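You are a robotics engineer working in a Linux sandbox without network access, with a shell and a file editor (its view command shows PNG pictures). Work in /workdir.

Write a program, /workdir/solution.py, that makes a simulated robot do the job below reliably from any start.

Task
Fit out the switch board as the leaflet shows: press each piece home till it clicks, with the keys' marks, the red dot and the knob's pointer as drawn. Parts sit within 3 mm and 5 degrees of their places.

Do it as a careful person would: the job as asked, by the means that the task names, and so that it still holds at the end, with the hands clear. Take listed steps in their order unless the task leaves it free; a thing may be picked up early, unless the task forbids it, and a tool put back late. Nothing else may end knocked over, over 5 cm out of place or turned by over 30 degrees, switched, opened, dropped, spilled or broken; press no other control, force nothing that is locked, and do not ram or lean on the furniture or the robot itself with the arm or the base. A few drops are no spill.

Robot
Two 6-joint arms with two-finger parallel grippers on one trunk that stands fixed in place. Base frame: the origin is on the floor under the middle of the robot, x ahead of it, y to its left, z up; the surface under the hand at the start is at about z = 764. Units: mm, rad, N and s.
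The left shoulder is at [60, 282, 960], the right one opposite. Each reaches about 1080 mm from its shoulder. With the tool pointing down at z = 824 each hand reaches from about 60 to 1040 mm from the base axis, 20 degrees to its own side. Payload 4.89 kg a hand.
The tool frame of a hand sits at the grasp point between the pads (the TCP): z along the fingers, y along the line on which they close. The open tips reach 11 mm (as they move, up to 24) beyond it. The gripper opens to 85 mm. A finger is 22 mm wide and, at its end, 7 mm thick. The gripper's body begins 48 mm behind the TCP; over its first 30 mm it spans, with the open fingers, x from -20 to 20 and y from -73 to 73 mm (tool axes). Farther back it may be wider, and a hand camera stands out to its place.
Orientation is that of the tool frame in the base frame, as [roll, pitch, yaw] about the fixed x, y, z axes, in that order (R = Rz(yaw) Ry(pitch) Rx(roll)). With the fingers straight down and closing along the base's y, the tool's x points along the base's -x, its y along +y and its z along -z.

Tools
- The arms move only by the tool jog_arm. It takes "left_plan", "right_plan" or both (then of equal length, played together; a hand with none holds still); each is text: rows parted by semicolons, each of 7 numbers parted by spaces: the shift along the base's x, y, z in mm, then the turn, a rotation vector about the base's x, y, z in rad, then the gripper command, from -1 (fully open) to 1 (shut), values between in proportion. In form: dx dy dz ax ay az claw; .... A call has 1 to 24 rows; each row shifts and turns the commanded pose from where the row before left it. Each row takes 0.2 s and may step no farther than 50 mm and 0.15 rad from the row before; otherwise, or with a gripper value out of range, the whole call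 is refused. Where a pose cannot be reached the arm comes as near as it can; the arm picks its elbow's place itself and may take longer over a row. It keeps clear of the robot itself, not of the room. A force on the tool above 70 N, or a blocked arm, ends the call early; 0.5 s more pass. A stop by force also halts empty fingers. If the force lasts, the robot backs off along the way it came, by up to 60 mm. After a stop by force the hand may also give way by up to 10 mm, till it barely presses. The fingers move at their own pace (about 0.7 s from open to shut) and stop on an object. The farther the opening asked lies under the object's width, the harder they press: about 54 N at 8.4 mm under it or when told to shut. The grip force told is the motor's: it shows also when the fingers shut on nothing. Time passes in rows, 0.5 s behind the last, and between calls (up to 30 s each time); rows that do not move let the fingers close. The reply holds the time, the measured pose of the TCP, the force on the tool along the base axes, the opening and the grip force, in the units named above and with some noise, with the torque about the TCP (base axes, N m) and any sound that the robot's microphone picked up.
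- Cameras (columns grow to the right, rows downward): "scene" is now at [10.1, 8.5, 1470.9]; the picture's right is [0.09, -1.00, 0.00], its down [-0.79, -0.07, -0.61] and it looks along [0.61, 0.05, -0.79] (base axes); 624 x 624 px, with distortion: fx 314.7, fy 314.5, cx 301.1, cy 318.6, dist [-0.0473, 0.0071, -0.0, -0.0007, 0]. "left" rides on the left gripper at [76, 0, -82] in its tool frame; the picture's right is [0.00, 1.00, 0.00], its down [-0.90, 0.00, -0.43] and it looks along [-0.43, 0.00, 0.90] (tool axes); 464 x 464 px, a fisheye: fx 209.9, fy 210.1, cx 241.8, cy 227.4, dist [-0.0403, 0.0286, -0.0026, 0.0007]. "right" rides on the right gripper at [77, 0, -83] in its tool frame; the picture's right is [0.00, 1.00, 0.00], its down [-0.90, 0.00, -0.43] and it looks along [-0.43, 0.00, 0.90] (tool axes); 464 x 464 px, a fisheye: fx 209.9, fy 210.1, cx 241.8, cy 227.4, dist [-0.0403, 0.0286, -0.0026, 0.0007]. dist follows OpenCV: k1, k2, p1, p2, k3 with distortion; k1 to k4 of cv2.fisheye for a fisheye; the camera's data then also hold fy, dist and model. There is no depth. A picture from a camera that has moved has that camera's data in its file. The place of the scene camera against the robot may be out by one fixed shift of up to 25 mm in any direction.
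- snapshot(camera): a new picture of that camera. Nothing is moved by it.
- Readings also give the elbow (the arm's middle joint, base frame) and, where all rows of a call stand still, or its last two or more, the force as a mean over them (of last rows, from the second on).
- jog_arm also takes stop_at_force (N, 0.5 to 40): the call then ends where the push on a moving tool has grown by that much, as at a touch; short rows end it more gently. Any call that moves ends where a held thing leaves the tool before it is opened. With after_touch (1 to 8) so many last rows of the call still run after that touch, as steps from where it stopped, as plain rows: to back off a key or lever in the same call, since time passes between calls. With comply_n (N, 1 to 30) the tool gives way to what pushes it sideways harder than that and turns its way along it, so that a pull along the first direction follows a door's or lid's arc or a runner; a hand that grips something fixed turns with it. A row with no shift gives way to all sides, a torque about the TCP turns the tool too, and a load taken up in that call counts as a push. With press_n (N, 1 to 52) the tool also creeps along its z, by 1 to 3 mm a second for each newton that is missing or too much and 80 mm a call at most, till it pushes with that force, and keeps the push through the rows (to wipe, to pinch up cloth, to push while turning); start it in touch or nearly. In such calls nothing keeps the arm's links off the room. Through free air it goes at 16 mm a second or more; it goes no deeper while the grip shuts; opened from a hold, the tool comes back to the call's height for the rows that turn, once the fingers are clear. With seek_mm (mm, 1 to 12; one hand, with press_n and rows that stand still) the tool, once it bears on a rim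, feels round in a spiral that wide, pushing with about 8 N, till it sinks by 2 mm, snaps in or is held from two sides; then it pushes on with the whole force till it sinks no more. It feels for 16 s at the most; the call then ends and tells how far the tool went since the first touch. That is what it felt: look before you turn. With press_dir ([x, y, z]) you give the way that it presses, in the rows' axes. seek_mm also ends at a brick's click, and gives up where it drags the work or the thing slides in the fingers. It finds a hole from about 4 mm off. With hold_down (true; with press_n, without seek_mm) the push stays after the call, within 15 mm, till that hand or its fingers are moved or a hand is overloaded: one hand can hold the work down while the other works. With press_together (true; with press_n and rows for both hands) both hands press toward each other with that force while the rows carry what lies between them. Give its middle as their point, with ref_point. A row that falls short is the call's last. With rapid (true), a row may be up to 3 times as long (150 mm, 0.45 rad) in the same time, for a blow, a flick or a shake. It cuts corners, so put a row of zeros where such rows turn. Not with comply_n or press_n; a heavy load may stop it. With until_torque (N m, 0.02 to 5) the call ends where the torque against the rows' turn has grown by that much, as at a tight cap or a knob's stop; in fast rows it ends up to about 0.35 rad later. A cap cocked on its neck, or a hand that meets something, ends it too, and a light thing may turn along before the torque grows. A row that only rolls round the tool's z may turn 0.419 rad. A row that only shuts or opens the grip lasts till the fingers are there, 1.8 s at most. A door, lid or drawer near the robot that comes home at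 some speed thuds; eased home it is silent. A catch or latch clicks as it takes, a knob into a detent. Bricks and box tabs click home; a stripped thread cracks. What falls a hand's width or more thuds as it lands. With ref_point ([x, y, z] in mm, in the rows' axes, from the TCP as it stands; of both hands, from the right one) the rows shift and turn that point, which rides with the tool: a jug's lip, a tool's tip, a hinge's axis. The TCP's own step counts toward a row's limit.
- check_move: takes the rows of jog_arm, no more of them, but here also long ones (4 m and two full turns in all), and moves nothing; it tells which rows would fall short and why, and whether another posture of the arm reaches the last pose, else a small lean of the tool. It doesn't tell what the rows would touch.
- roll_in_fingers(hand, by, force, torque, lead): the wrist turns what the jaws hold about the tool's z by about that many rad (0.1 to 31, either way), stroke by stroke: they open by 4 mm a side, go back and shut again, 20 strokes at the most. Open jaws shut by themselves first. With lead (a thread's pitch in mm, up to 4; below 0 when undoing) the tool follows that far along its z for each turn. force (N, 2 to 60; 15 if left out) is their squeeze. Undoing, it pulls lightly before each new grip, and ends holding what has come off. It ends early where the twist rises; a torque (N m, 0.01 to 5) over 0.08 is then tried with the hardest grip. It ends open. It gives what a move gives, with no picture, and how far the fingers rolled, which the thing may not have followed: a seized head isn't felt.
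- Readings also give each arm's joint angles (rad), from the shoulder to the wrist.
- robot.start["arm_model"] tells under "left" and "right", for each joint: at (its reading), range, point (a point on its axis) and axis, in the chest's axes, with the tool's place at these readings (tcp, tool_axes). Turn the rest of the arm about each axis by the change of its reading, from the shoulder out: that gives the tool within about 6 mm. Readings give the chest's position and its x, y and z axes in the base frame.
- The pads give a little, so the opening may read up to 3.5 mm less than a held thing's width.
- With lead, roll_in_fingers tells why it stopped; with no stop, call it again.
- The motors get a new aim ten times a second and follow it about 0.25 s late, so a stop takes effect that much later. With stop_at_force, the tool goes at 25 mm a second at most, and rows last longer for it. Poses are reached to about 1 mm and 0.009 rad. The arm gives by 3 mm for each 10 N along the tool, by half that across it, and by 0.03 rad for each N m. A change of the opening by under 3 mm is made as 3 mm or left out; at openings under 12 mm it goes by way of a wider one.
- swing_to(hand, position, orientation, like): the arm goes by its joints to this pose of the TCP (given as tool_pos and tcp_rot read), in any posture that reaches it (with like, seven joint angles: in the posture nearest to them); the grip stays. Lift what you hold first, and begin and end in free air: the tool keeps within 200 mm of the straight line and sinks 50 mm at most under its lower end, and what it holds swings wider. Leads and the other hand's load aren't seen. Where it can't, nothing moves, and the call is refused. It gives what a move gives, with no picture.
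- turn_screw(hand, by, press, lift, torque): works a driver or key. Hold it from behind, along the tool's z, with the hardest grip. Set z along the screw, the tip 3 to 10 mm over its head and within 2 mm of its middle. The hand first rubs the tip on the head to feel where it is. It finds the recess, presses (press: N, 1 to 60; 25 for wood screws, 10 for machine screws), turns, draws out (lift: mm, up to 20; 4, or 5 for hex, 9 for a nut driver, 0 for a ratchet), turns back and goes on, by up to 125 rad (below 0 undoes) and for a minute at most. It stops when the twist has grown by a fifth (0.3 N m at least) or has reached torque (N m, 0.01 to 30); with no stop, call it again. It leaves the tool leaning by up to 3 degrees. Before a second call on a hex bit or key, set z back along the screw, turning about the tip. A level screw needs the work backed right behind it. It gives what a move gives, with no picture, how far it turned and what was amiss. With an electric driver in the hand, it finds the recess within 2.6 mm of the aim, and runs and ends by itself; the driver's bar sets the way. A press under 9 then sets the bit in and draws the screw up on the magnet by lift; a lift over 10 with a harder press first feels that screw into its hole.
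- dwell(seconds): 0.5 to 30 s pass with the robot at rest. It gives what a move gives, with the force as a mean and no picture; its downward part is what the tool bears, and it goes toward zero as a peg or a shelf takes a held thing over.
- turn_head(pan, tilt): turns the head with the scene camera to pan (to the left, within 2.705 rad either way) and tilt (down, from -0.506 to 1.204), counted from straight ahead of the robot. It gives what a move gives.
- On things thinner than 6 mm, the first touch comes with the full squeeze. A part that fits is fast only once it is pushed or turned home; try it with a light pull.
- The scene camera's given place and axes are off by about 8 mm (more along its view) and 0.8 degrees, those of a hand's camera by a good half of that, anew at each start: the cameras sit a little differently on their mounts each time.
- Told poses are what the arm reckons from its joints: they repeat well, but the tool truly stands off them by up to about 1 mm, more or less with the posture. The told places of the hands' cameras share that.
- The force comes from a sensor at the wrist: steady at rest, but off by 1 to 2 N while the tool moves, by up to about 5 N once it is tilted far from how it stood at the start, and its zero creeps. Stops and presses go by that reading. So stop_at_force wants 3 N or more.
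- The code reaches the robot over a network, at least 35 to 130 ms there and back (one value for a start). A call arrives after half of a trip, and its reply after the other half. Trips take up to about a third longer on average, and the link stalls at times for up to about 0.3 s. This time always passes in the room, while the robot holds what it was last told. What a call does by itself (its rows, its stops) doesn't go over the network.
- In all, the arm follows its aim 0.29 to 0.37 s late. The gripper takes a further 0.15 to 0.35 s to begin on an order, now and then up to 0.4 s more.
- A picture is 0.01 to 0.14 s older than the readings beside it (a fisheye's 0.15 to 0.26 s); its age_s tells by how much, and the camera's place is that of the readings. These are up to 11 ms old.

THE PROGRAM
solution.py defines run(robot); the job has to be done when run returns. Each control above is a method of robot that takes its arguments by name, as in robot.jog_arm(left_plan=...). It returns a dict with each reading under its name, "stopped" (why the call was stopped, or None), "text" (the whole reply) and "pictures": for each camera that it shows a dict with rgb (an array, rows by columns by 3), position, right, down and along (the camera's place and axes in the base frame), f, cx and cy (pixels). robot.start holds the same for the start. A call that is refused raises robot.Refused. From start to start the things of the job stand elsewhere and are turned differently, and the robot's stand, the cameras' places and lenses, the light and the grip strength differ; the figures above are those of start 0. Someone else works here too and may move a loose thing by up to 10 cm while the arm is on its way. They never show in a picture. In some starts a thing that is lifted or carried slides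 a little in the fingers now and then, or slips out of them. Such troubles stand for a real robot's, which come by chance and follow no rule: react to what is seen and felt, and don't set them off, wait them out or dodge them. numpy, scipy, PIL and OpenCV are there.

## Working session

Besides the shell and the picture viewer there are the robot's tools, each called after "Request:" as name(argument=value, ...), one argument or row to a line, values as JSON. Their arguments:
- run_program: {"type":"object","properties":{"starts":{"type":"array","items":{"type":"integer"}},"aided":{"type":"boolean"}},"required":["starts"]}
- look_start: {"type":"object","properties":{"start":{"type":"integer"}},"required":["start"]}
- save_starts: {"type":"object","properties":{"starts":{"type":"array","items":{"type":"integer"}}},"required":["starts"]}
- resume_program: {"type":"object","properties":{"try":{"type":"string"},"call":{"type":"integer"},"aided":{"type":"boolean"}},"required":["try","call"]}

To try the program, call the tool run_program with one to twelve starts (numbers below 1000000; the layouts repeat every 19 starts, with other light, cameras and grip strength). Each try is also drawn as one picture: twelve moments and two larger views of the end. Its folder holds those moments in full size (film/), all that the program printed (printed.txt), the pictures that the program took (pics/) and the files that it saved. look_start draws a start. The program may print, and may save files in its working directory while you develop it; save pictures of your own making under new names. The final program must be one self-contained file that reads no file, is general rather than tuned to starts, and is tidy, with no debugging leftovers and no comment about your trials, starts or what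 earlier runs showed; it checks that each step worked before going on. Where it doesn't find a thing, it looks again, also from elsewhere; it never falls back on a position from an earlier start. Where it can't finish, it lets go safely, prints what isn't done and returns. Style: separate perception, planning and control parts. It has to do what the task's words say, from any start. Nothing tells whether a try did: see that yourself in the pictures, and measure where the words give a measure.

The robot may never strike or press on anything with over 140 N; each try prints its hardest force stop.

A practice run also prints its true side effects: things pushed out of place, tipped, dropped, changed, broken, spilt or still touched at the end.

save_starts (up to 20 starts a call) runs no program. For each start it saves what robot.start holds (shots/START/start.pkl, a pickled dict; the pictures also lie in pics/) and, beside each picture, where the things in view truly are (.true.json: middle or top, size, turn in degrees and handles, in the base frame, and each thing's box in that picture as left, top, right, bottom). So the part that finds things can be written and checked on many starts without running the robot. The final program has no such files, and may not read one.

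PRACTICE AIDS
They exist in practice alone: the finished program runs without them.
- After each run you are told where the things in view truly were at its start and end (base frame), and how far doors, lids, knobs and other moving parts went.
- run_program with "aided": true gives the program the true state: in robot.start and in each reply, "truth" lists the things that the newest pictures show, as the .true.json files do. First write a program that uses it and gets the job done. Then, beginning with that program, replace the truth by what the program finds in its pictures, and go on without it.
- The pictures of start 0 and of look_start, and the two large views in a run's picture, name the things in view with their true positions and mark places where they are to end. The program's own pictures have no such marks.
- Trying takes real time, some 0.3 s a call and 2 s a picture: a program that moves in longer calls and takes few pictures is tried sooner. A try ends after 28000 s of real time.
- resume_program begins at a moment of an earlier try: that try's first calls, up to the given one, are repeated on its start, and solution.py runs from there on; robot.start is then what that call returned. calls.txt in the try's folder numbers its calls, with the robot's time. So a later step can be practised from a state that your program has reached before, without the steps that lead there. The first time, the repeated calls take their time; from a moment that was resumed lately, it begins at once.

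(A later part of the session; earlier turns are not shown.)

```bash
cd /workdir && cat src/f_control.py | sed -n 1,340p
```

```text
# =============================================================================
# Control
# =============================================================================

STILL = np.zeros(6)


class Setback(Exception):
    """A step did not come off; a spot tells where things may have changed by that."""

    def __init__(self, reason, spot=None):
        super().__init__(reason)
        self.spot = spot


class Rig:
    """The robot with its newest readings."""

    def __init__(self, robot):
        self.robot, self.readings = robot, robot.start
        self.clicks = 0        # parts heard to click home, less those heard to pop out
        self.hands = [Hand(self, "left"), Hand(self, "right")]

    def call(self, control, **arguments):
        try:
            self.readings = getattr(self.robot, control)(**arguments)
        except self.robot.Refused as refusal:
            raise Setback(f"a move was refused: {refusal}") from None
        heard = " ".join(line for line in self.readings["text"].splitlines() if line.startswith("heard"))
        self.clicks += heard.count("snap") + heard.count("click") - heard.count("pop")
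        return self.readings["stopped"]

    def picture(self, camera):
        return self.robot.snapshot(camera=camera)["pictures"][camera]


class Hand:
    """One arm with its gripper and its camera."""

    def __init__(self, rig, side):
        self.rig, self.side = rig, side
        self.sign = 1 if side == "left" else -1
        self.arm = Kinematics(rig.robot.start, side)
        self.claw = -1.0
        self.mount = None      # how the camera truly sits against its told place
        self.hold = None

    @property
    def other(self):
        return self.rig.hands[self.side == "left"]

    @property
    def tool(self):
        readings = self.rig.readings
        return pose(Rotation.from_euler("xyz", readings[f"{self.side}_tcp_rot"]).as_matrix(),
                    readings[f"{self.side}_tool_pos"])

    @property
    def gap(self):
        return self.rig.readings[f"{self.side}_finger_gap"]

    @property
    def load(self):
        """The held part's shape and pose."""
        return self.hold.kind.shape, self.tool @ inverse(self.hold.grip)

    def play(self, steps, **options):
        plan = "; ".join(" ".join(f"{value:.5f}" for value in (*step, self.claw)) for step in steps)
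        return self.rig.call("jog_arm", **{f"{self.side}_plan": plan}, **options)

    def jog(self, steps, **options):
        """Play rows of shifts and turns; tells why they were stopped, if they were."""
        for first in range(0, len(steps), 24):
            stopped = self.play(steps[first:first + 24], **options)
            if stopped and "left the tool" in stopped:
                self.rig.call("dwell", seconds=1.0)
            for hand in self.rig.hands:
                if hand.hold is not None and hand.gap < 8:
                    hand.hold = None
                    raise Setback("the part slipped out of the fingers", hand.tool[:3, 3])
            if stopped:
                return stopped
        return None

    def follow(self, path, pace=48.0, **options):
        """Go through some poses in rows that are as long as the pace allows."""
        steps, last, limit = [], path[0], np.array([pace, 0.145])
        for here, ahead in zip(path[1:], path[2:] + [None]):
            if ahead is None or np.any(distance_between(last, ahead) > limit):
                count = int(np.max(distance_between(last, here) / limit)) + 1
                steps += [offset_between(last, here) / count] * count
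                last = here
        return self.jog(steps + [STILL] * 2, **options)

    def move(self, goal, pace=48.0, level=None):
        """Go straight to a pose through free air, on the way no lower than a level."""
        for _ in range(3):
            path = self.arm.path(self.tool, goal)
            if level is not None:
                path[1:-1] = [self.raised(tool, level - 3) for tool in path[1:-1]]
            stopped = self.follow(path, pace)
            shift, angle = distance_between(self.tool, goal)
            if shift < 3 and angle < 0.03:
                return
            if stopped and "force" in stopped:
                break
        raise Setback(f"the {self.side} hand did not get where it was sent")

    def feel(self, goal, force=5.0):
        """Go slowly toward a pose; tells whether a touch ended that."""
        return bool(self.follow(self.arm.path(self.tool, goal), 4.0, stop_at_force=force))

    def creep(self, goal):
        """Go to a pose among things, so slowly that a touch does no harm."""
        if self.feel(goal, 8.0):
            raise Setback(f"something was in the {self.side} hand's way", self.tool[:3, 3])

    def raised(self, tool, level):
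        """A pose moved up till the hand and its load are above a level."""
        points = hand_points(whole(self.gap))
        if self.hold is not None:
            points = np.vstack([points, apply(inverse(self.hold.grip), self.hold.kind.shape.corners)])
        return shifted(tool, max(level - tool[2, 3] - (points @ tool[2, :3]).min(), 0) * Z)

    def travel(self, goal, level):
        """Go up to a level, across, and down to a pose."""
        start, end = self.raised(self.tool, level), self.raised(goal, level)
        if start[2, 3] > self.tool[2, 3] + 4:
            self.move(start, 30.0)
        if end[2, 3] > goal[2, 3] + 4:
            self.move(end, level=level)
            self.creep(goal)
        else:
            self.move(goal, level=level)

    def park(self, level):
        """Go out of the way, by the joints if there is no straight way."""
        home = pose(DOWN, (430, 440 * self.sign, 1000))
        if distance_between(self.tool, home)[0] > 10:
            try:
                self.travel(home, level)
            except Setback:
                self.rig.call("swing_to", hand=self.side, position=home[:3, 3].tolist(), orientation=[np.pi, 0, np.pi],
                              like=list(self.rig.robot.start[f"{self.side}_joint angles"]))

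    def open(self, gap=85.0):
        self.hold, claw = None, float(np.clip(1 - gap / 42.6, -1, 1))
        if claw != self.claw:
            self.claw = claw
            self.jog([STILL])

    def shut(self):
        if self.claw < 1:
            self.claw = 1.0
            self.jog([STILL])

    def press(self, force, **options):
        """Push straight down with a force."""
        return self.jog([STILL] * 5, press_n=force, press_dir=[0, 0, -1], **options)

    def ease_off(self):
        """End a push in two steps, so as not to pull."""
        self.press(12)
        self.press(2)

    def look(self):
        return View(self.rig.picture(self.side), self.mount,
                    [(hand_shape(whole(hand.gap)), hand.tool) for hand in (self, self.other)])


class Scout:
    """Moves the cameras about and keeps what is known of the bench up to date."""

    FIRST_LOOKS = ((70, 60), (70, 170), (70, 280), (-170, 280), (-170, 170), (-170, 60))
    SECOND_LOOKS = ((50, 80), (120, 170), (50, 280), (-100, 170), (-220, 280), (-220, 80))
    WIDE_LOOKS = ((110, 40), (110, 200), (190, 300), (110, 380), (-60, 380), (-60, 220), (-260, 380), (-260, 210),
                  (-260, 50))

    def __init__(self, rig):
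        self.rig, self.hands = rig, rig.hands
        self.bench = None
        self.phase = 0.0       # turns the ring of viewpoints, so that no second look repeats the first

    @property
    def level(self):
        return TABLE_HEIGHT + 130 if self.bench is None else self.bench.safe_level

    def nearest_hand(self, spot):
        return self.hands[int(spot[1] < 0)]

    def look(self, hand):
        view = hand.look()
        weigh_colours(view, self.bench)
        return view

    def views_from(self, hand, tools):
        """Pictures taken with open fingers at those tool poses that there are."""
        hand.other.park(self.level)
        hand.open()
        views = []
        for tool in tools:
            if tool is not None:
                hand.travel(tool, self.level)
                views.append(self.look(hand))
        return views

    def overviews(self, hand, places, height=185):
        return self.views_from(hand, [overview(self.bench, hand.arm, (x, y, height)) for x, y in places])

    # ----- the board

    def sight_bench(self):
        """Find the board and the leaflet roughly with the scene camera, turning the head if need be."""
        for aim in (None, (0.0, 0.9), (0.4, 0.8), (-0.4, 0.8)):
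            if aim is not None:
                self.rig.call("turn_head", pan=aim[0], tilt=aim[1])
            view = View(self.rig.picture("scene"))
            board, match = spot_board(view, (700, 0, TABLE_HEIGHT - TABLE_LEVEL), 300, np.radians(np.arange(-30, 31, 2)))
            if match > 0.45:
                return Bench(board, spot_leaflet(view, board))
        raise Setback("the switch board is not to be seen")

    def calibrate(self, hand):
        """Look at the bare plate from several sides to learn how the camera sits; gives the board's pose."""
        board, views = self.bench.board, []
        for view in self.overviews(hand, [(-50, 0)], 240):
            board = spot_board(view, board[:3, 3], 90, yaw_of(board) + np.radians(np.arange(-6, 7, 2)))[0]
        for distance in (175, 200, 160):
            tools = [hand.raised(tool, self.level + 5) for tool in calibration_poses(board, distance, hand.sign)]
            views += self.views_from(hand, [tool for tool in tools if hand.arm.joints_for(tool) is not None])
            result = calibrate(views, board)
            if result is not None and result[2] < 0.4:
                hand.mount = result[0]
                return result[1]
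        raise Setback(f"the {hand.side} camera does not make out the cover plate")

    def prepare(self):
        """Find the board, set up both hand cameras and take stock of the parts."""
        for hand in self.hands:
            hand.park(self.level)
        self.bench = bench = self.sight_bench()
        behind, views = inverse(bench.board) @ bench.leaflet, []
        for hand in self.hands:
            bench.board = self.calibrate(hand)
            bench.leaflet = bench.board @ behind
            views += self.overviews(hand, np.multiply(self.FIRST_LOOKS, (1, hand.sign)))
        self.take_stock(views, (-270, 220), (-350, 350))

    def find_board_again(self):
        bench = self.bench
        for hand in self.hands:
            for view in self.overviews(hand, [(-40, 0)], 200):
                board = track_board(view, bench.board, bench.parts())
                if board is None:
                    yaws = yaw_of(bench.board) + np.radians(np.arange(-30, 31, 2))
                    board = track_board(view, spot_board(view, bench.board[:3, 3], 130, yaws)[0], [])
                if board is not None:
                    bench.board = board
                    return
        raise Setback("the switch board is not to be found")

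    # ----- the loose parts

    def take_stock(self, views, xs, ys):
        """Replace what is known of the loose parts in a region of the board's frame by what views show."""
        bench = self.bench
        found = find_parts(views, bench, xs, ys)
        for old in bench.loose:
            x, y, _ = apply(inverse(bench.board), old.centre)
            inside = xs[0] + 15 < x < xs[1] - 15 and ys[0] + 15 < y < ys[1] - 15
            looked_at = inside and len(views_of(old.centre, views, bench.screens(old))) > 1
            if not looked_at and not overlaps(old, [s.body for s in found]):
                found.append(old)
        bench.loose = found

    def take_stock_near(self, views, spot, reach):
        x, y, _ = apply(inverse(self.bench.board), spot)
        self.take_stock(views, (x - reach, x + reach), (y - reach, y + reach))

    def look_closely(self, hand, tool, spot):
        """Take stock next to a spot from two sides of a tool pose; gives the views."""
        views = self.views_from(hand, viewpoints(self.bench, hand.arm, tool, spot, self.phase))
        self.take_stock_near(views, spot, 75)
        return views

    def look_around(self, spot):
        """Take stock of the surroundings of a spot."""
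        corners = [apply(inverse(self.bench.board), spot) + 85 * turn((self.phase + (k + 0.5) * np.pi / 2) * Z) @ X
                   for k in range(4)]
        self.take_stock_near(self.overviews(self.nearest_hand(spot), [c[:2] for c in corners], 165), spot, 150)

    def search(self, wide):
        """Look the table over again."""
        places = np.add(self.WIDE_LOOKS if wide else self.SECOND_LOOKS, 25 * turn(3 * self.phase * Z)[0, :2])
        views = [view for hand in self.hands for view in self.overviews(hand, places * (1, hand.sign))]
        self.take_stock(views, (-420, 340) if wide else (-340, 260), (-480, 480) if wide else (-400, 400))

    # ----- a part at its seat

    def post_lookout(self, hand, body, tools):
        """Bring the other hand's camera to where it sees a part under this hand from the side."""
        other = hand.other
        tool = lookout(self.bench, other.arm, body, tools, hand.gap)
        if tool is None or distance_between(other.tool, tool)[0] > 15:
            other.park(self.level)
            if tool is not None:
                other.shut()
                other.travel(tool, self.level)

    def inspect(self, hand, body):
        """Views of a part over the plate from both hands; the plate brings the two cameras into line."""
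        bench, (own, side) = self.bench, (hand.look(), hand.other.look())
        board = track_board(own, bench.board, bench.parts() + [body])
        if board is None:
            raise Setback("the switch board has moved")
        bench.board, from_side = board, track_board(side, board, bench.parts() + [body])
        if from_side is not None:
            side.pose = board @ inverse(from_side) @ side.pose
        for view in (own, side):
            weigh_colours(view, bench)
        return [own, side]

    def height_in_seat(self, hand, seat):
        """How far above home a part stands in a seat under a hand; None if it is not there as it should be."""
        views = self.inspect(hand, (seat.kind.shape, self.bench.seat_pose(seat)))
        home, others = self.bench.seat_pose(seat), [(FIXTURE, self.bench.board)] + [s.body for s in self.bench.fitted]
        seen = find_seated(seat.kind, home, views, others, hand.hold is not None)
        return None if seen is None else seen.where[2, 3] - home[2, 3]

    def look_at_seat(self, seat):
        """Bring both cameras to a seat; gives the hand that is above it."""
        home = self.bench.seat_pose(seat)
        hand = self.nearest_hand(home[:3, 3])
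        hand.other.park(self.level)
        hand.open()
        hand.travel(hand.raised(pose(DOWN, home[:3, 3]), self.level + 10), self.level)
        self.post_lookout(hand, (seat.kind.shape, home), [hand.tool])
        return hand
```

```bash
cd /workdir && cat src/f_control.py | sed -n 341,700p
```

```text
class Fitter:
    """Fills one seat: fetches a part, turns it upright and presses it home."""

    ATTEMPTS = 8
    PRESSES = (24, 33, 42, 52)

    def __init__(self, scout, seat):
        self.scout, self.rig, self.bench = scout, scout.rig, scout.bench
        self.seat, self.kind = seat, seat.kind
        self.clicks = self.rig.clicks      # the count before this part was brought to its seat
        self.spurned = []                  # tool poses at which a pick has failed
        self.doubts = []                   # places at which a second look was called for
        self.planner = None

    @property
    def clicked(self):
        return self.rig.clicks > self.clicks

    @property
    def home(self):
        return self.bench.seat_pose(self.seat)

    def hand_of(self, arm):
        return next(hand for hand in self.rig.hands if hand.arm is arm)

    def travel(self, hand, goal):
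        hand.travel(goal, self.bench.safe_level)

    def park(self, hand):
        hand.park(self.bench.safe_level)

    # ----- taking a part up

    def second_doubt(self, sighting):
        """Note a doubt about a part; tells whether there has been one at the same place before."""
        self.doubts.append(sighting.centre)
        return any(np.linalg.norm(sighting.centre - place) < 2.5 for place in self.doubts[:-1])

    def candidates(self):
        """The likeliest sightings of this kind of part, as many as are missing."""
        sightings = sorted((s for s in self.bench.loose if s.kind is self.kind), key=lambda s: -s.fitness)
        return sightings[:self.bench.missing(self.kind)]

    def choose(self):
        """The part that is the easiest to take, or one that lies on the plate, and the way to take it."""
        for wide in (False, True):
            if not self.candidates():
                self.scout.search(wide)
        if not self.candidates():
            raise Setback("it is not to be seen")
        plans = [(s, self.planner.pick(s)) for s in self.candidates()]
        if all(move is None for _, move in plans):
            hemmed_in = plans[0][0]
            if self.second_doubt(hemmed_in):
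                self.drag_clear(hemmed_in)
            raise Setback("there is no room to grip it", hemmed_in.centre)
        return min(((s, move) for s, move in plans if move is not None),
                   key=lambda plan: plan[1].cost - 10 * (plan[0].centre[2] > self.bench.board[2, 3] - 2))

    def drag_clear(self, sighting):
        """Rest the shut finger tips on a part and draw it away from what hems it in."""
        plan = way_out(self.bench, self.planner.arms, sighting)
        if plan is not None:
            arm, tool, shift = plan
            hand = self.hand_of(arm)
            self.park(hand.other)
            self.park(hand)
            hand.shut()
            self.travel(hand, shifted(tool, 12 * Z))
            if hand.feel(shifted(tool, -8 * Z), 4.0):
                hand.jog([np.r_[shift / 12, 0, 0, 0]] * 12, press_n=6, press_dir=[0, 0, -1], comply_n=12)

    def take_up(self):
        """Pick up a part; gives the hand that holds it."""
        bench, (sighting, move) = self.bench, self.choose()
        spot = sighting.centre
        views = self.scout.look_closely(self.hand_of(move.arm), drawn_back(move.tool, bench.safe_level), spot)
        near = [s for s in bench.loose if s.kind is self.kind and np.linalg.norm(s.centre - spot) < 60]
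        if not near:
            raise Setback("it is not where it was", spot)
        sighting = min(near, key=lambda s: np.linalg.norm(s.centre - spot))
        for _ in range(3):
            move = self.planner.pick(sighting, move)
            if move is None:
                raise Setback("there is no room to grip it")
            hand = self.hand_of(move.arm)
            self.park(hand.other)
            self.travel(hand, drawn_back(move.tool, bench.safe_level))
            hand.open(move.opening)
            hand.creep(backed(move.tool, 45))
            views.append(self.scout.look(hand))
            if not still_there(sighting, views[-1], bench.screens(sighting)) and not self.second_doubt(sighting):
                raise Setback("it has moved", sighting.centre)
            before, sighting.where = sighting.where, refine(sighting, views[-3:], bench)
            shift, angle = distance_between(before, sighting.where)
            if shift < 2.5 and angle < 0.1:
                break
        self.spurned.append(sighting.where @ move.hold.grip)
        self.grip(hand, sighting.where, move.hold)
        bench.loose.remove(sighting)
        hand.move(shifted(hand.tool, 20 * Z), 8.0)
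        hand.move(drawn_back(hand.tool, bench.safe_level + 25), 25.0)
        return hand

    def grip(self, hand, where, hold):
        """Close on a part from just behind the hold, and check by the opening that the jaws have it."""
        goal, opening = where @ hold.grip, hand.gap
        hand.creep(backed(goal, 32))
        touched = hand.feel(goal) and distance_between(hand.tool, goal)[0] > 3
        if not touched:
            hand.shut()
            if -4.5 - 25 * hold.skew < hand.gap - hold.width < 3 + 15 * hold.skew:
                hand.hold = hold.closed(inverse(where) @ hand.tool, hand.gap)
                return
            hand.open(max(opening, hand.gap + 6))
        hand.move(backed(goal, 60), 15.0)
        raise Setback("a finger met something on the way" if touched else "the jaws did not close on it as planned")

    def check_hold(self, hand, views):
        """Learn from views how the part now sits between the jaws."""
        seen = find_held(self.kind, hand.load[1], hand.tool, views, self.bench.screens())
        if seen.support < 0.3:
            raise Setback("it is not to be made out between the jaws")
        hand.hold = Hold(self.kind, inverse(seen.where) @ hand.tool, hand.gap, hand.hold.firmness)

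    # ----- turning it upright

    def hand_over(self, giver):
        """Pass the part to the other hand; gives that hand."""
        taker, move = giver.other, self.planner.hand_over(giver.arm, giver.hold)
        for _ in range(3):
            if move is None:
                raise Setback("the other hand cannot take it")
            self.park(taker)
            taker.open(move.opening)
            self.travel(giver, move.giver_tool)
            self.travel(taker, backed(move.tool, 60))
            self.check_hold(giver, [self.scout.look(giver), self.scout.look(taker)])
            move, where = self.planner.hand_over(giver.arm, giver.hold, preferred=move), giver.load[1]
            if move is not None and distance_between(where @ move.hold.grip, taker.tool)[1] < 0.45:
                taker.open(move.opening)
                self.grip(taker, where, move.hold)
                giver.open(giver.gap + 12)
                giver.move(backed(giver.tool, 60), 15.0)
                return taker
        raise Setback("it does not stay put in the fingers")

    def lay_down(self, hand):
        """Lay the held part on the table in front of the board; gives the place."""
        goal = resting_place(self.bench, hand.arm, hand.hold)
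        with suppress(Setback):
            self.park(hand.other)
            self.travel(hand, hand.raised(hand.tool if goal is None else goal, self.bench.safe_level))
        if hand.hold is None:
            return hand.tool[:3, 3]
        hand.feel(shifted(hand.tool, (TABLE_HEIGHT - 15 - hand.tool[2, 3]) * Z), 4.0)
        spot = apply(hand.load[1], self.kind.shape.centre)
        hand.move(shifted(hand.tool, 1.5 * Z))
        hand.open(hand.gap + 14)
        hand.move(backed(hand.tool, 50), 15.0)
        return spot

    # ----- fitting it

    def line_up(self, hand):
        """Hold the part above its seat and see how it sits; gives the tool's pose with the part home, if there is one."""
        move = self.planner.insertion(hand.arm, hand.hold, 6.0, hand.tool)
        for _ in range(4):
            if move is None:
                break
            planned, hover = move.tool, hand.raised(move.tool, self.bench.safe_level)
            shift, angle = distance_between(hand.tool, hover)
            if shift > 20 or angle > 0.15:
                self.park(hand.other)
            self.travel(hand, hover)
            self.scout.post_lookout(hand, hand.load, [hover, planned])
            self.check_hold(hand, self.scout.inspect(hand, hand.load))
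            move = self.planner.insertion(hand.arm, hand.hold, 6.0, hand.tool)
            if move is not None and np.all(distance_between(move.tool, planned) < np.array([6, 0.1])):
                return move.tool
        return None

    def enter(self, hand, goal, seek):
        """Lower the held part into its seat, perhaps feeling round for the opening; tells whether it went in."""
        def sunk():
            return self.clicked or hand.tool[2, 3] - goal[2, 3] < self.kind.depth / 2

        hand.creep(shifted(goal, (self.kind.depth + 6) * Z))
        hand.feel(goal, 4.0)
        if not sunk():
            hand.press(self.PRESSES[0], comply_n=3)
        if not sunk() and seek:
            hand.press(2)
            hand.press(self.PRESSES[0], seek_mm=4)
        return sunk()

    def press_home(self, hand, clicks, give):
        """Press harder and harder till there is one click more than a given count, giving way to the sides."""
        for force in self.PRESSES:
            if self.rig.clicks <= clicks:
                hand.press(force, comply_n=give)

    def insert(self, hand):
        """Put the held part into its seat and let go of it; tells whether the hold suited that."""
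        for seek in (False, False, True):
            goal = self.line_up(hand)
            if goal is None:
                return False
            self.clicks = self.rig.clicks
            entered = self.enter(hand, goal, seek)
            if entered:
                self.press_home(hand, self.clicks, 6)
            hand.ease_off()
            if self.clicked or entered and self.scout.height_in_seat(hand, self.seat) is not None:
                self.bench.loose.append(Sighting(self.kind, self.home))
                hand.open(hand.gap + 7)
                hand.move(hand.raised(hand.tool, self.bench.safe_level + 10), 15.0)
                hand.open()
                return True
            hand.move(hand.raised(hand.tool, self.bench.safe_level), 8.0)
        raise Setback("it does not go into its seat")

    def push_in(self, hand, height):
        """Press a part that stands in its seat with the shut finger tips."""
        top = apply(self.home, (0, 0, height + self.kind.shape.corners[:, 2].max()))
        tools = [pose(turn(yaw * Z) @ DOWN, top + finger_reach(0) * Z) for yaw in (0, np.pi / 2, -np.pi / 2)]
        tool = next((tool for tool in tools if hand.arm.joints_for(shifted(tool, 40 * Z)) is not None), None)
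        if tool is None:
            raise Setback("its seat is out of reach")
        self.park(hand.other)
        hand.move(hand.raised(hand.tool, self.bench.safe_level + 15))
        hand.shut()
        self.travel(hand, shifted(tool, 10 * Z))
        clicks = self.rig.clicks
        hand.feel(shifted(tool, -20 * Z), 4.0)
        self.press_home(hand, clicks, 3)
        if self.rig.clicks <= clicks and not self.clicked:
            hand.jog([np.r_[-Z, 0, 0, 0]] * 3)
        hand.ease_off()
        hand.move(hand.raised(hand.tool, self.bench.safe_level), 15.0)

    def make_sure(self, hand):
        """See whether the part stands in its seat, and push it home if it stands proud or has not clicked."""
        for pushes in range(3):
            height = self.scout.height_in_seat(hand, self.seat)
            if height is None:
                return False
            if height < 1.3 and (self.clicked or pushes) or height < 2.6 and self.clicked and pushes:
                return True
            self.push_in(hand, height)
            hand = self.scout.look_at_seat(self.seat)
        raise Setback("it does not click home", self.home[:3, 3])

    def attempt(self):
        self.planner = Planner(self.bench, [hand.arm for hand in self.rig.hands], self.seat, self.spurned)
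        hand = self.take_up()
        for _ in range(4):
            if self.insert(hand):
                if not self.make_sure(hand):
                    raise Setback("it did not stay in its seat", self.home[:3, 3])
                return
            hand = self.hand_over(hand)
        raise Setback("it cannot be turned upright")

    def free_hands(self):
        """Park the empty hands and lay down what is held; gives the places where parts were laid."""
        for hand in self.rig.hands:
            if hand.hold is None:
                self.park(hand)
        return [self.lay_down(hand) for hand in self.rig.hands if hand.hold is not None]

    def recover(self, spot):
        """Take stock after a setback; tells whether the part has turned out to be in its seat."""
        self.scout.phase += 0.4
        spots = self.free_hands() + ([] if spot is None else [spot])
        self.scout.find_board_again()
        for place in spots:
            self.scout.look_around(place)
        at_seat = spot is not None and np.linalg.norm((spot - self.home[:3, 3])[:2]) < 30
        return at_seat and self.make_sure(self.scout.look_at_seat(self.seat))

    def fill(self):
        """Fill the seat, with fresh attempts after setbacks; gives the last setback if all fail."""
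        setback = None
        for _ in range(self.ATTEMPTS):
            try:
                if setback is None or not self.recover(setback.spot):
                    self.attempt()
                self.bench.note_filled(self.seat)
                return None
            except Setback as trouble:
                setback = trouble
        with suppress(Setback):
            self.free_hands()
        return setback


def fit_out(scout, troubles):
    """Go through the leaflet's steps, then once more through those that are left; notes what stood in the way."""
    for seat in SEATS + SEATS:
        if seat.carrier is not None and scout.bench.missing(seat.carrier):
            troubles[seat] = f"the {seat.carrier.name} is not in"
        elif seat not in scout.bench.filled:
            troubles[seat] = Fitter(scout, seat).fill()


def run(robot):
    scout, troubles = Scout(Rig(robot)), {}
    try:
        scout.prepare()
        fit_out(scout, troubles)
        for hand in scout.hands:
            hand.park(scout.level)
    except Setback as setback:
        troubles = {seat: troubles.get(seat, setback) for seat in SEATS}
    for seat, trouble in troubles.items():
        if trouble is not None:
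            print(f"Not done: the {seat.kind.name} at {seat.position[:2]} on the plate, as {trouble}.")
```

```bash
cd /workdir && cat src/e_planning.py
```

```text
# ----- room ------------------------------------------------------------------

def clearance(points, bodies, enough=12.0):
    """The least distance from some points to some (shape, pose) pairs, up to a distance that is enough."""
    least = enough
    for shape, where in bodies:
        local = apply(inverse(where), points)
        near = local[((local > shape.corners.min(0) - enough) & (local < shape.corners.max(0) + enough)).all(1)]
        if len(near):
            least = min(least, -shape.depth_inside(near.astype(np.float32)).max())
    return least


def hand_clearance(tool, gap, bodies):
    return clearance(apply(tool, hand_points(whole(gap))), bodies)


def backed(tool, distance):
    """A tool pose drawn back along its fingers."""
    return shifted(tool, -distance * tool[:3, 2])


def drawn_back(tool, level):
    """A tool pose drawn back along its fingers till the hand is above a level."""
    lowest = apply(tool, hand_points(30))[:, 2].min()
    return backed(tool, max(level - lowest, 0) / max(-tool[2, 2], 0.5))


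# ----- holds -----------------------------------------------------------------

PAD = 11.0          # half the width of a finger
MOST_LEAN = 0.33    # of the tool against a part that it presses home
HALF_TURN = pose(turn(np.pi * Z))


@dataclass(eq=False)
class Hold:
    """A way in which the jaws hold a part."""
    kind: Kind
    grip: np.ndarray          # the tool's pose in the part's frame
    width: float
    firmness: float = 1.0     # 0 to 1
    skew: float = 0.0         # the angle between the pads and the faces that they meet

    @property
    def flipped(self):
        return Hold(self.kind, self.grip @ HALF_TURN, self.width, self.firmness, self.skew)

    def closed(self, grip, width):
        """The hold that comes about when the jaws shut at a pose: they square the part and centre it."""
        closing, centre = grip[:3, 1], self.kind.shape.centre
        square = max((X, -X, Y, -Y, Z, -Z), key=lambda axis: axis @ closing)
        if self.kind.round and not square[2]:
            square = unit(closing * (1, 1, 0))
        rotation = levelling(closing, square)
        place = centre + rotation @ (grip[:3, 3] - centre)
        place -= square * (square @ (place - self.grip[2, 3] * Z))
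        return Hold(self.kind, pose(rotation @ grip[:3, :3], place), width, self.firmness)

    @property
    def lean(self):
        """How far the tool leans when the part stands upright."""
        return angle_between(self.grip[:3, 2], -Z)


def span_under_pads(points, sides, tips, margin=0.0):
    """How far points, in the tool's axes, reach toward each pad, for pads at each side shift and tip depth."""
    under = (np.abs(points[:, 0] - sides[:, None]) < PAD + margin) & (points[:, 2] < tips[:, None] + margin)
    return np.where(under, points[:, 1], 99).min(1), np.where(under, points[:, 1], -99).max(1)


def holds_along(kind, rotation, sides, skew=0.0, step=1.5):
    """The sound holds for a tool turned by a rotation in the part's frame and shifted sideways by given amounts."""
    shape = kind.shape
    skin = ((shape.skin - shape.centre) @ rotation).astype(np.float32)
    first, last = skin[:, 2].min(), skin[:, 2].max()
    sides, tips = np.array(list(itertools.product(sides, np.arange(first + 4, min(last + 2, first + 44), step)))).T
    spans, wider = span_under_pads(skin, sides, tips), span_under_pads(skin, sides, tips, 2.0)
    widths = spans[1] - spans[0]
    firmness = 1.0 * ((widths > 8) & (widths < 70) & (wider[1] - spans[1] < 1) & (spans[0] - wider[0] < 1))
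    points, normals, areas, owner = shape.surface
    areas = areas * (shape.colours[owner] != MINT)     # a ball turns between flat pads
    points, normals, middles = (points - shape.centre) @ rotation, normals @ rotation, []
    for sign, reach in zip((-1, 1), spans):
        facing = sign * normals[:, 1] > 0.85
        across, out, deep = points[facing].T
        under = (np.abs(across - sides[:, None]) < PAD - 1) & (deep < tips[:, None] - 0.5)
        touch = under * areas[facing] * np.exp(-np.abs(out - reach[:, None]) / (0.5 + 6 * skew)) + 1e-9
        area = touch.sum(1) + 1e-9
        middle = np.array([touch @ across, touch @ deep]) / area
        overlap = tips - middle[1] + 1.7 * np.sqrt(np.maximum(touch @ deep ** 2 / area - middle[1] ** 2, 0))
        firmness *= np.sqrt(np.sqrt(np.minimum(area / 180, 1)) * np.clip(overlap / 11, 0, 1)
                            * np.clip(1 - 0.03 * np.abs(middle[0] - sides), 0, 1))
        middles.append(middle)
    firmness *= np.clip(1 - 3 * np.linalg.norm(middles[1] - middles[0], axis=0) / np.maximum(widths, 1), 0, 1)
    return [Hold(kind, pose(rotation, shape.centre + rotation @ (sides[i], (spans[0][i] + spans[1][i]) / 2,
                                                                 tips[i] - finger_reach(widths[i]))),
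                 float(widths[i]), float(firmness[i]), skew)
            for i in np.argsort(-firmness, kind="stable") if firmness[i] > 0.15]


def tip_corners(hold):
    """The corners of the finger tips in the part's frame."""
    return apply(hold.grip, [(x, y * (hold.width / 2 + 8), finger_reach(hold.width))
                             for x in (-PAD, PAD) for y in (-1, 1)])


def varied(holds, apart, count):
    """The firmest holds that lie apart from each other."""
    chosen = []
    for hold in holds:
        if len(chosen) < count and all(np.linalg.norm(hold.grip[:3, 3] - c.grip[:3, 3]) > apart for c in chosen):
            chosen.append(hold)
    return chosen


def either_way(holds):
    """Each hold with the camera on the one side and on the other, the firmest first."""
    return [turned for hold in sorted(holds, key=lambda h: -h.firmness) for turned in (hold, hold.flipped)]


def closing_axes(kind):
    return [turn(k * np.pi / 6 * Z) @ X for k in range(6)] if kind.round else [X, Y]


@lru_cache(maxsize=None)
def top_holds(kind):
    """The holds from straight above with which a part can be pressed home."""
    holds = []
    for closing in closing_axes(kind):
        high = [h for h in holds_along(kind, frame(closing, -Z), [0.0], step=0.5) if tip_corners(h)[:, 2].min() > 2.1]
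        holds += varied(high, 1.4, 8)
    return either_way(holds)


@lru_cache(maxsize=None)
def side_holds(kind):
    """The holds from a side, through which a part that is held from below can be turned over."""
    holds = []
    for closing in closing_axes(kind)[::3 if kind.round else 1]:
        for sign in (-1, 1):
            holds += varied(holds_along(kind, frame(closing, sign * np.cross(Z, closing)), np.arange(-24, 25, 3.0)), 7, 4)
    return either_way(holds)


# ----- from the table to the seat --------------------------------------------

@dataclass
class Move:
    """A planned step: the arm, the hold that it takes, its tool's pose, its opening before, and the cost."""
    arm: Kinematics
    hold: Hold
    tool: np.ndarray
    opening: float
    cost: float
    giver_tool: np.ndarray = None


def tightness(room):
    """The cost of having only so much room."""
    return 0.15 * max(0.0, 4.5 - room) ** 1.5


class Planner:
    """Finds the steps that bring a part into one seat."""

    def __init__(self, bench, arms, seat, spurned=()):
        self.bench, self.arms, self.seat = bench, arms, seat
        self.spurned = spurned      # tool poses at which a pick has failed
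        self.known = {}

    def other(self, arm):
        return self.arms[1] if arm is self.arms[0] else self.arms[0]

    def insertion(self, arm, hold, short=0.0, near=None):
        """The best way to bring a held part home, or to so many mm short of it; turns near a given one are preferred."""
        return min(self.insertions(arm, hold, short), default=None,
                   key=lambda move: move.cost + (0 if near is None else 0.1 * distance_between(move.tool, near)[1]))

    def next_move(self, arm, hold):
        """What follows on a hold: the insertion if it is upright, else a hand-over; None if that cannot be done."""
        if (arm, hold) not in self.known:
            upright = hold.lean < MOST_LEAN
            self.known[arm, hold] = self.insertion(arm, hold) if upright else self.hand_over(arm, hold)
        return self.known[arm, hold]

    def insertions(self, arm, hold, short):
        if hold.lean > MOST_LEAN or hold.skew > 0.06:
            return
        home, turns = self.bench.seat_pose(self.seat), hold.kind.symmetry or 12
        for k in range(turns):
            tool = home @ pose(turn(2 * np.pi * k / turns * Z)) @ hold.grip
            joints = [arm.joints_for(shifted(tool, height * Z)) for height in (0, 75)]
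            if all(j is not None for j in joints):
                end = shifted(tool, short * Z)
                beside = hand_clearance(shifted(end, 3 * Z), hold.width + 6, self.bench.parts())
                if min(beside, hand_clearance(end, hold.width, self.bench.obstacles())) > 0.8:
                    yield Move(arm, hold, tool, hold.width + 6, 2.5 * hold.lean + tightness(beside)
                               + 0.02 * abs(joints[0][5]) - 0.8 * np.log(hold.firmness))

    def meeting(self, giver, held, taken):
        """A pose of the part in front of the board at which one arm has one hold and the other arm the other."""
        taker = self.other(giver)
        first, second = held.grip[:3, 2], taken.grip[:3, 2]
        leftward = (second - first) * (1 if giver is self.arms[0] else -1)
        upright = frame(leftward, -first - second).T
        spot = apply(self.bench.board, (-240, 0, 0))
        for lift, yaw, pitch in itertools.product((0, 40), (0, 0.35, -0.35), (0, -0.25)):
            rotation = turn(yaw * Z) @ turn(pitch * Y) @ upright
            centre = np.array([spot[0], 0.4 * spot[1], self.bench.safe_level + 10 + lift])
            where = pose(rotation, centre - rotation @ held.kind.shape.centre)
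            tools = [(arm, backed(where @ hold.grip, back)) for arm, hold in ((giver, held), (taker, taken))
                     for back in (0, 60)]
            if all(arm.joints_for(tool, 0.25) is not None and tool[2, 2] < -0.42 for arm, tool in tools):
                return where
        return None

    def hand_over(self, giver, held, preferred=None):
        """The cheapest way for the other arm to take a part so that it can go on to its seat."""
        taker, best = self.other(giver), None
        from_below = held.lean > 2.2
        for hold in side_holds(held.kind) if from_below else top_holds(held.kind):
            if not 0.95 < angle_between(held.grip[:3, 2], hold.grip[:3, 2]) < 2.15:
                continue
            if best is not None and 1 + from_below - 0.8 * np.log(hold.firmness) > best.cost:
                break
            room = self.room_between(held, hold)
            if room < 1.8:
                continue
            onward = self.next_move(taker, hold)
            where = onward and self.meeting(giver, held, hold)
            if where is not None:
                facing = -hold.grip[:3, 0] @ held.grip[:3, 2]
                cost = 1 + onward.cost + tightness(room) + 0.15 * (1 - facing) - from_below * np.log(hold.firmness)
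                if preferred is not None and distance_between(hold.grip, preferred.hold.grip)[1] > 0.1:
                    cost += 0.5
                if best is None or cost < best.cost:
                    best = Move(taker, hold, where @ hold.grip, hold.width + 12, cost, where @ held.grip)
        return best

    @staticmethod
    def room_between(held, taken):
        """How near two hands come as one closes on a part and the other lets go of it."""
        room = 12.0
        for given_gap, taken_gap, back in ((0, 12, 0), (10, 0, 0), (0, 12, 25)):
            giver = [(hand_shape(whole(held.width + given_gap)), held.grip), (WRIST, held.grip)]
            room = min(room, hand_clearance(backed(taken.grip, back), taken.width + taken_gap, giver))
            if room < 1.8:
                break
        return room

    def tool_turns(self, where, kind, endwise):
        """Rotations of the tool with which to reach down for a part, each with its skew."""
        rotation = where[:3, :3]
        closings = [rotation @ axis for axis in ([Z] if endwise else closing_axes(kind))]
        if kind.round and not endwise and abs(rotation[2, 2]) < 0.97:
            closings = [unit(np.cross(Z, rotation[:, 2]))] + (closings if abs(rotation[2, 2]) > 0.7 else [])
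        outward = unit((where[:3, 3] - apply(self.bench.board, (-700, 0, 0))) * (1, 1, 0))
        turns = []
        for closing in (c for c in closings if abs(c[2]) < 0.62):
            square = frame(closing, -Z + closing * closing[2])
            approaches = [axis * -np.sign(axis[2]) for axis in rotation.T if abs(axis @ closing) < 0.01]
            approaches += [turn(angle * closing) @ square[:, 2] for angle in (0, 0.25, -0.25, 0.5, -0.5)]
            approaches += [unit(lean * outward - Z) for lean in (0, 0.15, 0.3)]
            for approach in approaches:
                candidate, skew = frame(closing, approach), abs(np.arcsin(approach @ closing))
                if approach[2] < -0.78 and skew < 0.5 and all(
                        np.linalg.norm(candidate - known) > 0.08 for known, _ in turns):
                    turns.append((candidate, skew))
        return turns

    def pick_holds(self, sighting, endwise):
        """Holds on a loose part's sides, or on its top and foot, that keep the tips off what it lies on."""
        where, kind, holds = sighting.where, sighting.kind, []
        for rotation, skew in self.tool_turns(where, kind, endwise):
            found = holds_along(kind, where[:3, :3].T @ rotation, np.arange(-27, 28, 1.5), skew)
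            if found:
                corners = apply(inverse(self.bench.board) @ where, np.vstack([tip_corners(h) for h in found]))
                free = -GROUND.depth_inside(corners).reshape(-1, 4).max(1)
                holds += varied([h for h, room in zip(found, free) if room > 2.5], 3.5, 14)
        if where[2, 2] > 0.75:
            holds += top_holds(kind)[::2]
        return holds

    def pick(self, sighting, preferred=None):
        """The way to take up a loose part: by its sides if there is room for that, else by its top and foot."""
        return (self.cheapest_pick(sighting, self.pick_holds(sighting, False), preferred)
                or self.cheapest_pick(sighting, self.pick_holds(sighting, True), preferred))

    def cheapest_pick(self, sighting, holds, preferred):
        """The best of some holds, counting the steps that follow; a preferred move's arm and turn get a discount."""
        options, handed_over = [], 1 - 0.8 * np.log(top_holds(sighting.kind)[0].firmness)
        for hold in holds:
            direct = 2.5 * hold.lean - 0.8 * np.log(hold.firmness) if hold.lean < MOST_LEAN else np.inf
            ahead = min(direct, handed_over + (hold.lean > 2.2))
            for turned, arm in itertools.product((hold, hold.flipped), self.arms):
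                tool = sighting.where @ turned.grip
                cost = (0.8 * angle_between(tool[:3, 2], -Z) + 4 * hold.skew - 0.8 * np.log(hold.firmness)
                        + 0.0005 * np.linalg.norm(tool[:3, 3] - arm.points[0]))
                cost += sum(np.all(distance_between(tool, other) < np.array([8, 0.3])) for other in self.spurned)
                if preferred is not None:
                    cost += 0.25 * (arm is not preferred.arm) + 0.25 * (distance_between(tool, preferred.tool)[1] > 0.5)
                options.append((ahead, Move(arm, turned, tool, 0, cost)))
        best, bodies, tried = None, self.bench.obstacles(sighting), 0
        for ahead, move in sorted(options, key=lambda option: option[0] + option[1].cost):
            if best is not None and move.cost + ahead + 0.1 + 0.01 * tried > best.cost:
                break
            if self.fits_around(move, sighting, bodies) and (best is None or move.cost + ahead < best.cost):
                tried += 1 + 5 * (move.hold.lean > 2.2)
                onward = self.next_move(move.arm, move.hold)
                move.cost += 4.0 if onward is None else onward.cost
                if best is None or move.cost < best.cost:
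                    best = move
        return best

    def fits_around(self, move, sighting, bodies):
        """Whether a pick is in reach and has room; sets its opening and adds the cost of a tight fit."""
        tool, width = move.tool, move.hold.width
        lifted = drawn_back(shifted(tool, 20 * Z), self.bench.safe_level + 25)
        if move.arm.joints_for(tool) is None or move.arm.joints_for(lifted) is None:
            return False
        if hand_clearance(tool, width, bodies) < 1.5:
            return False
        costs = {}
        for spare in (14, 10, 6):
            room = min(hand_clearance(backed(tool, back), width + spare, bodies + [sighting.body]) for back in (0, 25))
            if room > 1.5:
                costs[spare] = tightness(room) + 0.02 * (14 - spare)
            if room > 3:
                break
        if not costs:
            return False
        spare = min(costs, key=costs.get)
        move.opening = width + spare
        move.cost += costs[spare] + 2.0 * (hand_clearance(tool, move.opening, [(SIDELINES, self.bench.board)]) < 0)
        return True


def way_out(bench, arms, sighting):
    """For a part that is hemmed in: an arm, the pose of its shut finger tips on the part, the shift that frees it."""
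    skin = apply(sighting.where, sighting.kind.shape.skin)
    top = skin[skin[:, 2] > skin[:, 2].max() - 2].mean(0)
    walls = [(BOX, bench.board), (LEAFLET, bench.leaflet)] + bench.parts(sighting)

    def room(way):
        return sum(clearance(skin + far * way + 3 * Z, walls, far / 2) for far in (12, 25, 40)) - 2 * way[0]

    ways = sorted((turn(k * np.pi / 6 * Z) @ X for k in range(12)), key=room, reverse=True)
    for way, lean, yaw, arm in itertools.product(ways[:4], (0.1, 0.3), np.arange(4) * np.pi / 2, arms):
        tool = backed(pose(frame(turn(yaw * Z) @ way, -Z - lean * way), top), finger_reach(0))
        ends = [shifted(tool, shift) for shift in (-4 * Z, 40 * way - 4 * Z, 90 * Z)]
        if all(arm.joints_for(end) is not None and hand_clearance(end, 0, bench.obstacles(sighting)) > 1.5
               for end in ends):
            return arm, tool, 40 * way
    return None


def resting_place(bench, arm, hold):
    """The tool's pose with which a held part comes to lie on a free bit of the table in front of the board."""
    shape, fingers = hold.kind.shape, hold.grip[:3, 2]
    down = max(np.r_[np.eye(3), -np.eye(3)], key=lambda d: d @ fingers)
    flat = levelling(down + max(angle_between(down, fingers) / 0.45 - 1, 0) * fingers, -Z)
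    flat = turn(signed_angle(flat @ hold.grip[:3, 0], -X, Z) * Z) @ flat
    side = np.sign(arm.points[0][1])
    for y, x, yaw in itertools.product((60, 130, -10, 200, -80), (-225, -280), (0, 1.5, -1.5)):
        rotation = turn(yaw * Z) @ flat
        spot = apply(bench.board, (x, side * y, TABLE_LEVEL))
        where = pose(rotation, spot - (rotation @ shape.centre) * (1, 1, 0) - (shape.corners @ rotation[2]).min() * Z)
        if all(np.linalg.norm((s.centre - spot)[:2]) > 80 for s in bench.loose) and \
                arm.joints_for(where @ hold.grip) is not None:
            return where @ hold.grip
    return None


# ----- places to look from ---------------------------------------------------

def calibration_poses(board, distance, sign):
    """Tool poses from which the camera sees the plate at a distance, turned and leaning in several ways."""
    turns = [turn(lean) @ turn(yaw * Z) @ DOWN for yaw, lean in (
        (0, 0 * Y), (1.3, -0.15 * Y), (-1.3, -0.15 * Y), (0, -0.55 * Y), (0, -0.55 * sign * X))]
    return [pose(t, board[:3, 3] - t @ (distance * unit((-0.15, 0, 1)) + CAMERA_IN_TOOL)) for t in turns]


def viewpoints(bench, arm, tool, spot, phase):
    """Two reachable tool poses beside a given one, from which the camera sees a spot from different sides."""
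    around = [shifted(tool, 55 * turn((phase + k * np.pi / 3) * Z) @ X) for k in range(6)] + [tool]
    eyes = [(t, apply(t, CAMERA_IN_TOOL)) for t in around if arm.joints_for(t) is not None
            and hand_clearance(t, 85, bench.obstacles()) > 10 and apply(inverse(t), spot)[0] > -20]
    board = inverse(bench.board)
    eyes = [(t, eye) for t, eye in eyes if not BOX.hides(apply(board, [spot]), apply(board, eye))[0]] or eyes
    pairs = list(itertools.combinations(eyes, 2))
    if not pairs:
        return [tool]
    best = max(pairs, key=lambda pair: np.linalg.norm(pair[0][1] - pair[1][1])
               - 0.4 * sum(np.linalg.norm((eye - spot)[:2]) for _, eye in pair))
    return [t for t, _ in best]


def lookout(bench, arm, body, tools, gap):
    """A tool pose from which a camera best sees a part from the side while the other hand goes through some poses."""
    shape, where = body
    spot, local = apply(where, shape.centre), inverse(tools[0])
    bodies = bench.obstacles() + [(part, tool) for tool in tools for part in (hand_shape(85), WRIST)]
    options = []
    for azimuth, elevation, distance in itertools.product(np.radians(np.arange(70, 171, 20)), (0.5, 0.7), (160, 195)):
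        out = turn(np.sign(arm.points[0][1]) * azimuth * Z) @ X
        eye = spot + distance * (np.cos(elevation) * out + np.sin(elevation) * Z)
        edges = apply(where, shape.visible_edges(apply(inverse(where), eye))[0])
        share = 1 - hand_shape(whole(gap)).hides(apply(local, edges), apply(local, eye)).mean()
        apart = min(angle_between(eye - spot, apply(tools[0], CAMERA_IN_TOOL) - spot), 1.0)
        for side in (1, -1):
            rotation = frame(side * out, -np.cos(0.55) * Z - np.sin(0.55) * out)
            options.append((share * apart * 160 / distance - 0.3 * elevation - 0.1 * (1 + rotation[0, 0]),
                            pose(rotation, eye - rotation @ CAMERA_IN_TOOL)))
    for _, tool in sorted(options, key=lambda option: -option[0]):
        if arm.joints_for(tool, 0.25) is not None and clearance(apply(tool, hand_points(0)), bodies, 20) > 18:
            return tool
    return None


def overview(bench, arm, place):
    """A tool pose that has the camera look down from a place in the board's frame, or from as near as can be."""
    eye = apply(bench.board, place)
    for back, lean in itertools.product((0, 35, 70, 105, 140), (0, 0.15, 0.3, 0.45)):
        rotation = turn(-lean * Y) @ DOWN
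        tool = pose(rotation, eye - (back + 60 * lean) * X - rotation @ CAMERA_IN_TOOL)
        tool = drawn_back(tool, bench.safe_level + 10)
        if arm.joints_for(tool) is not None and hand_clearance(tool, 85, bench.obstacles()) > 10:
            return tool
    return None
```

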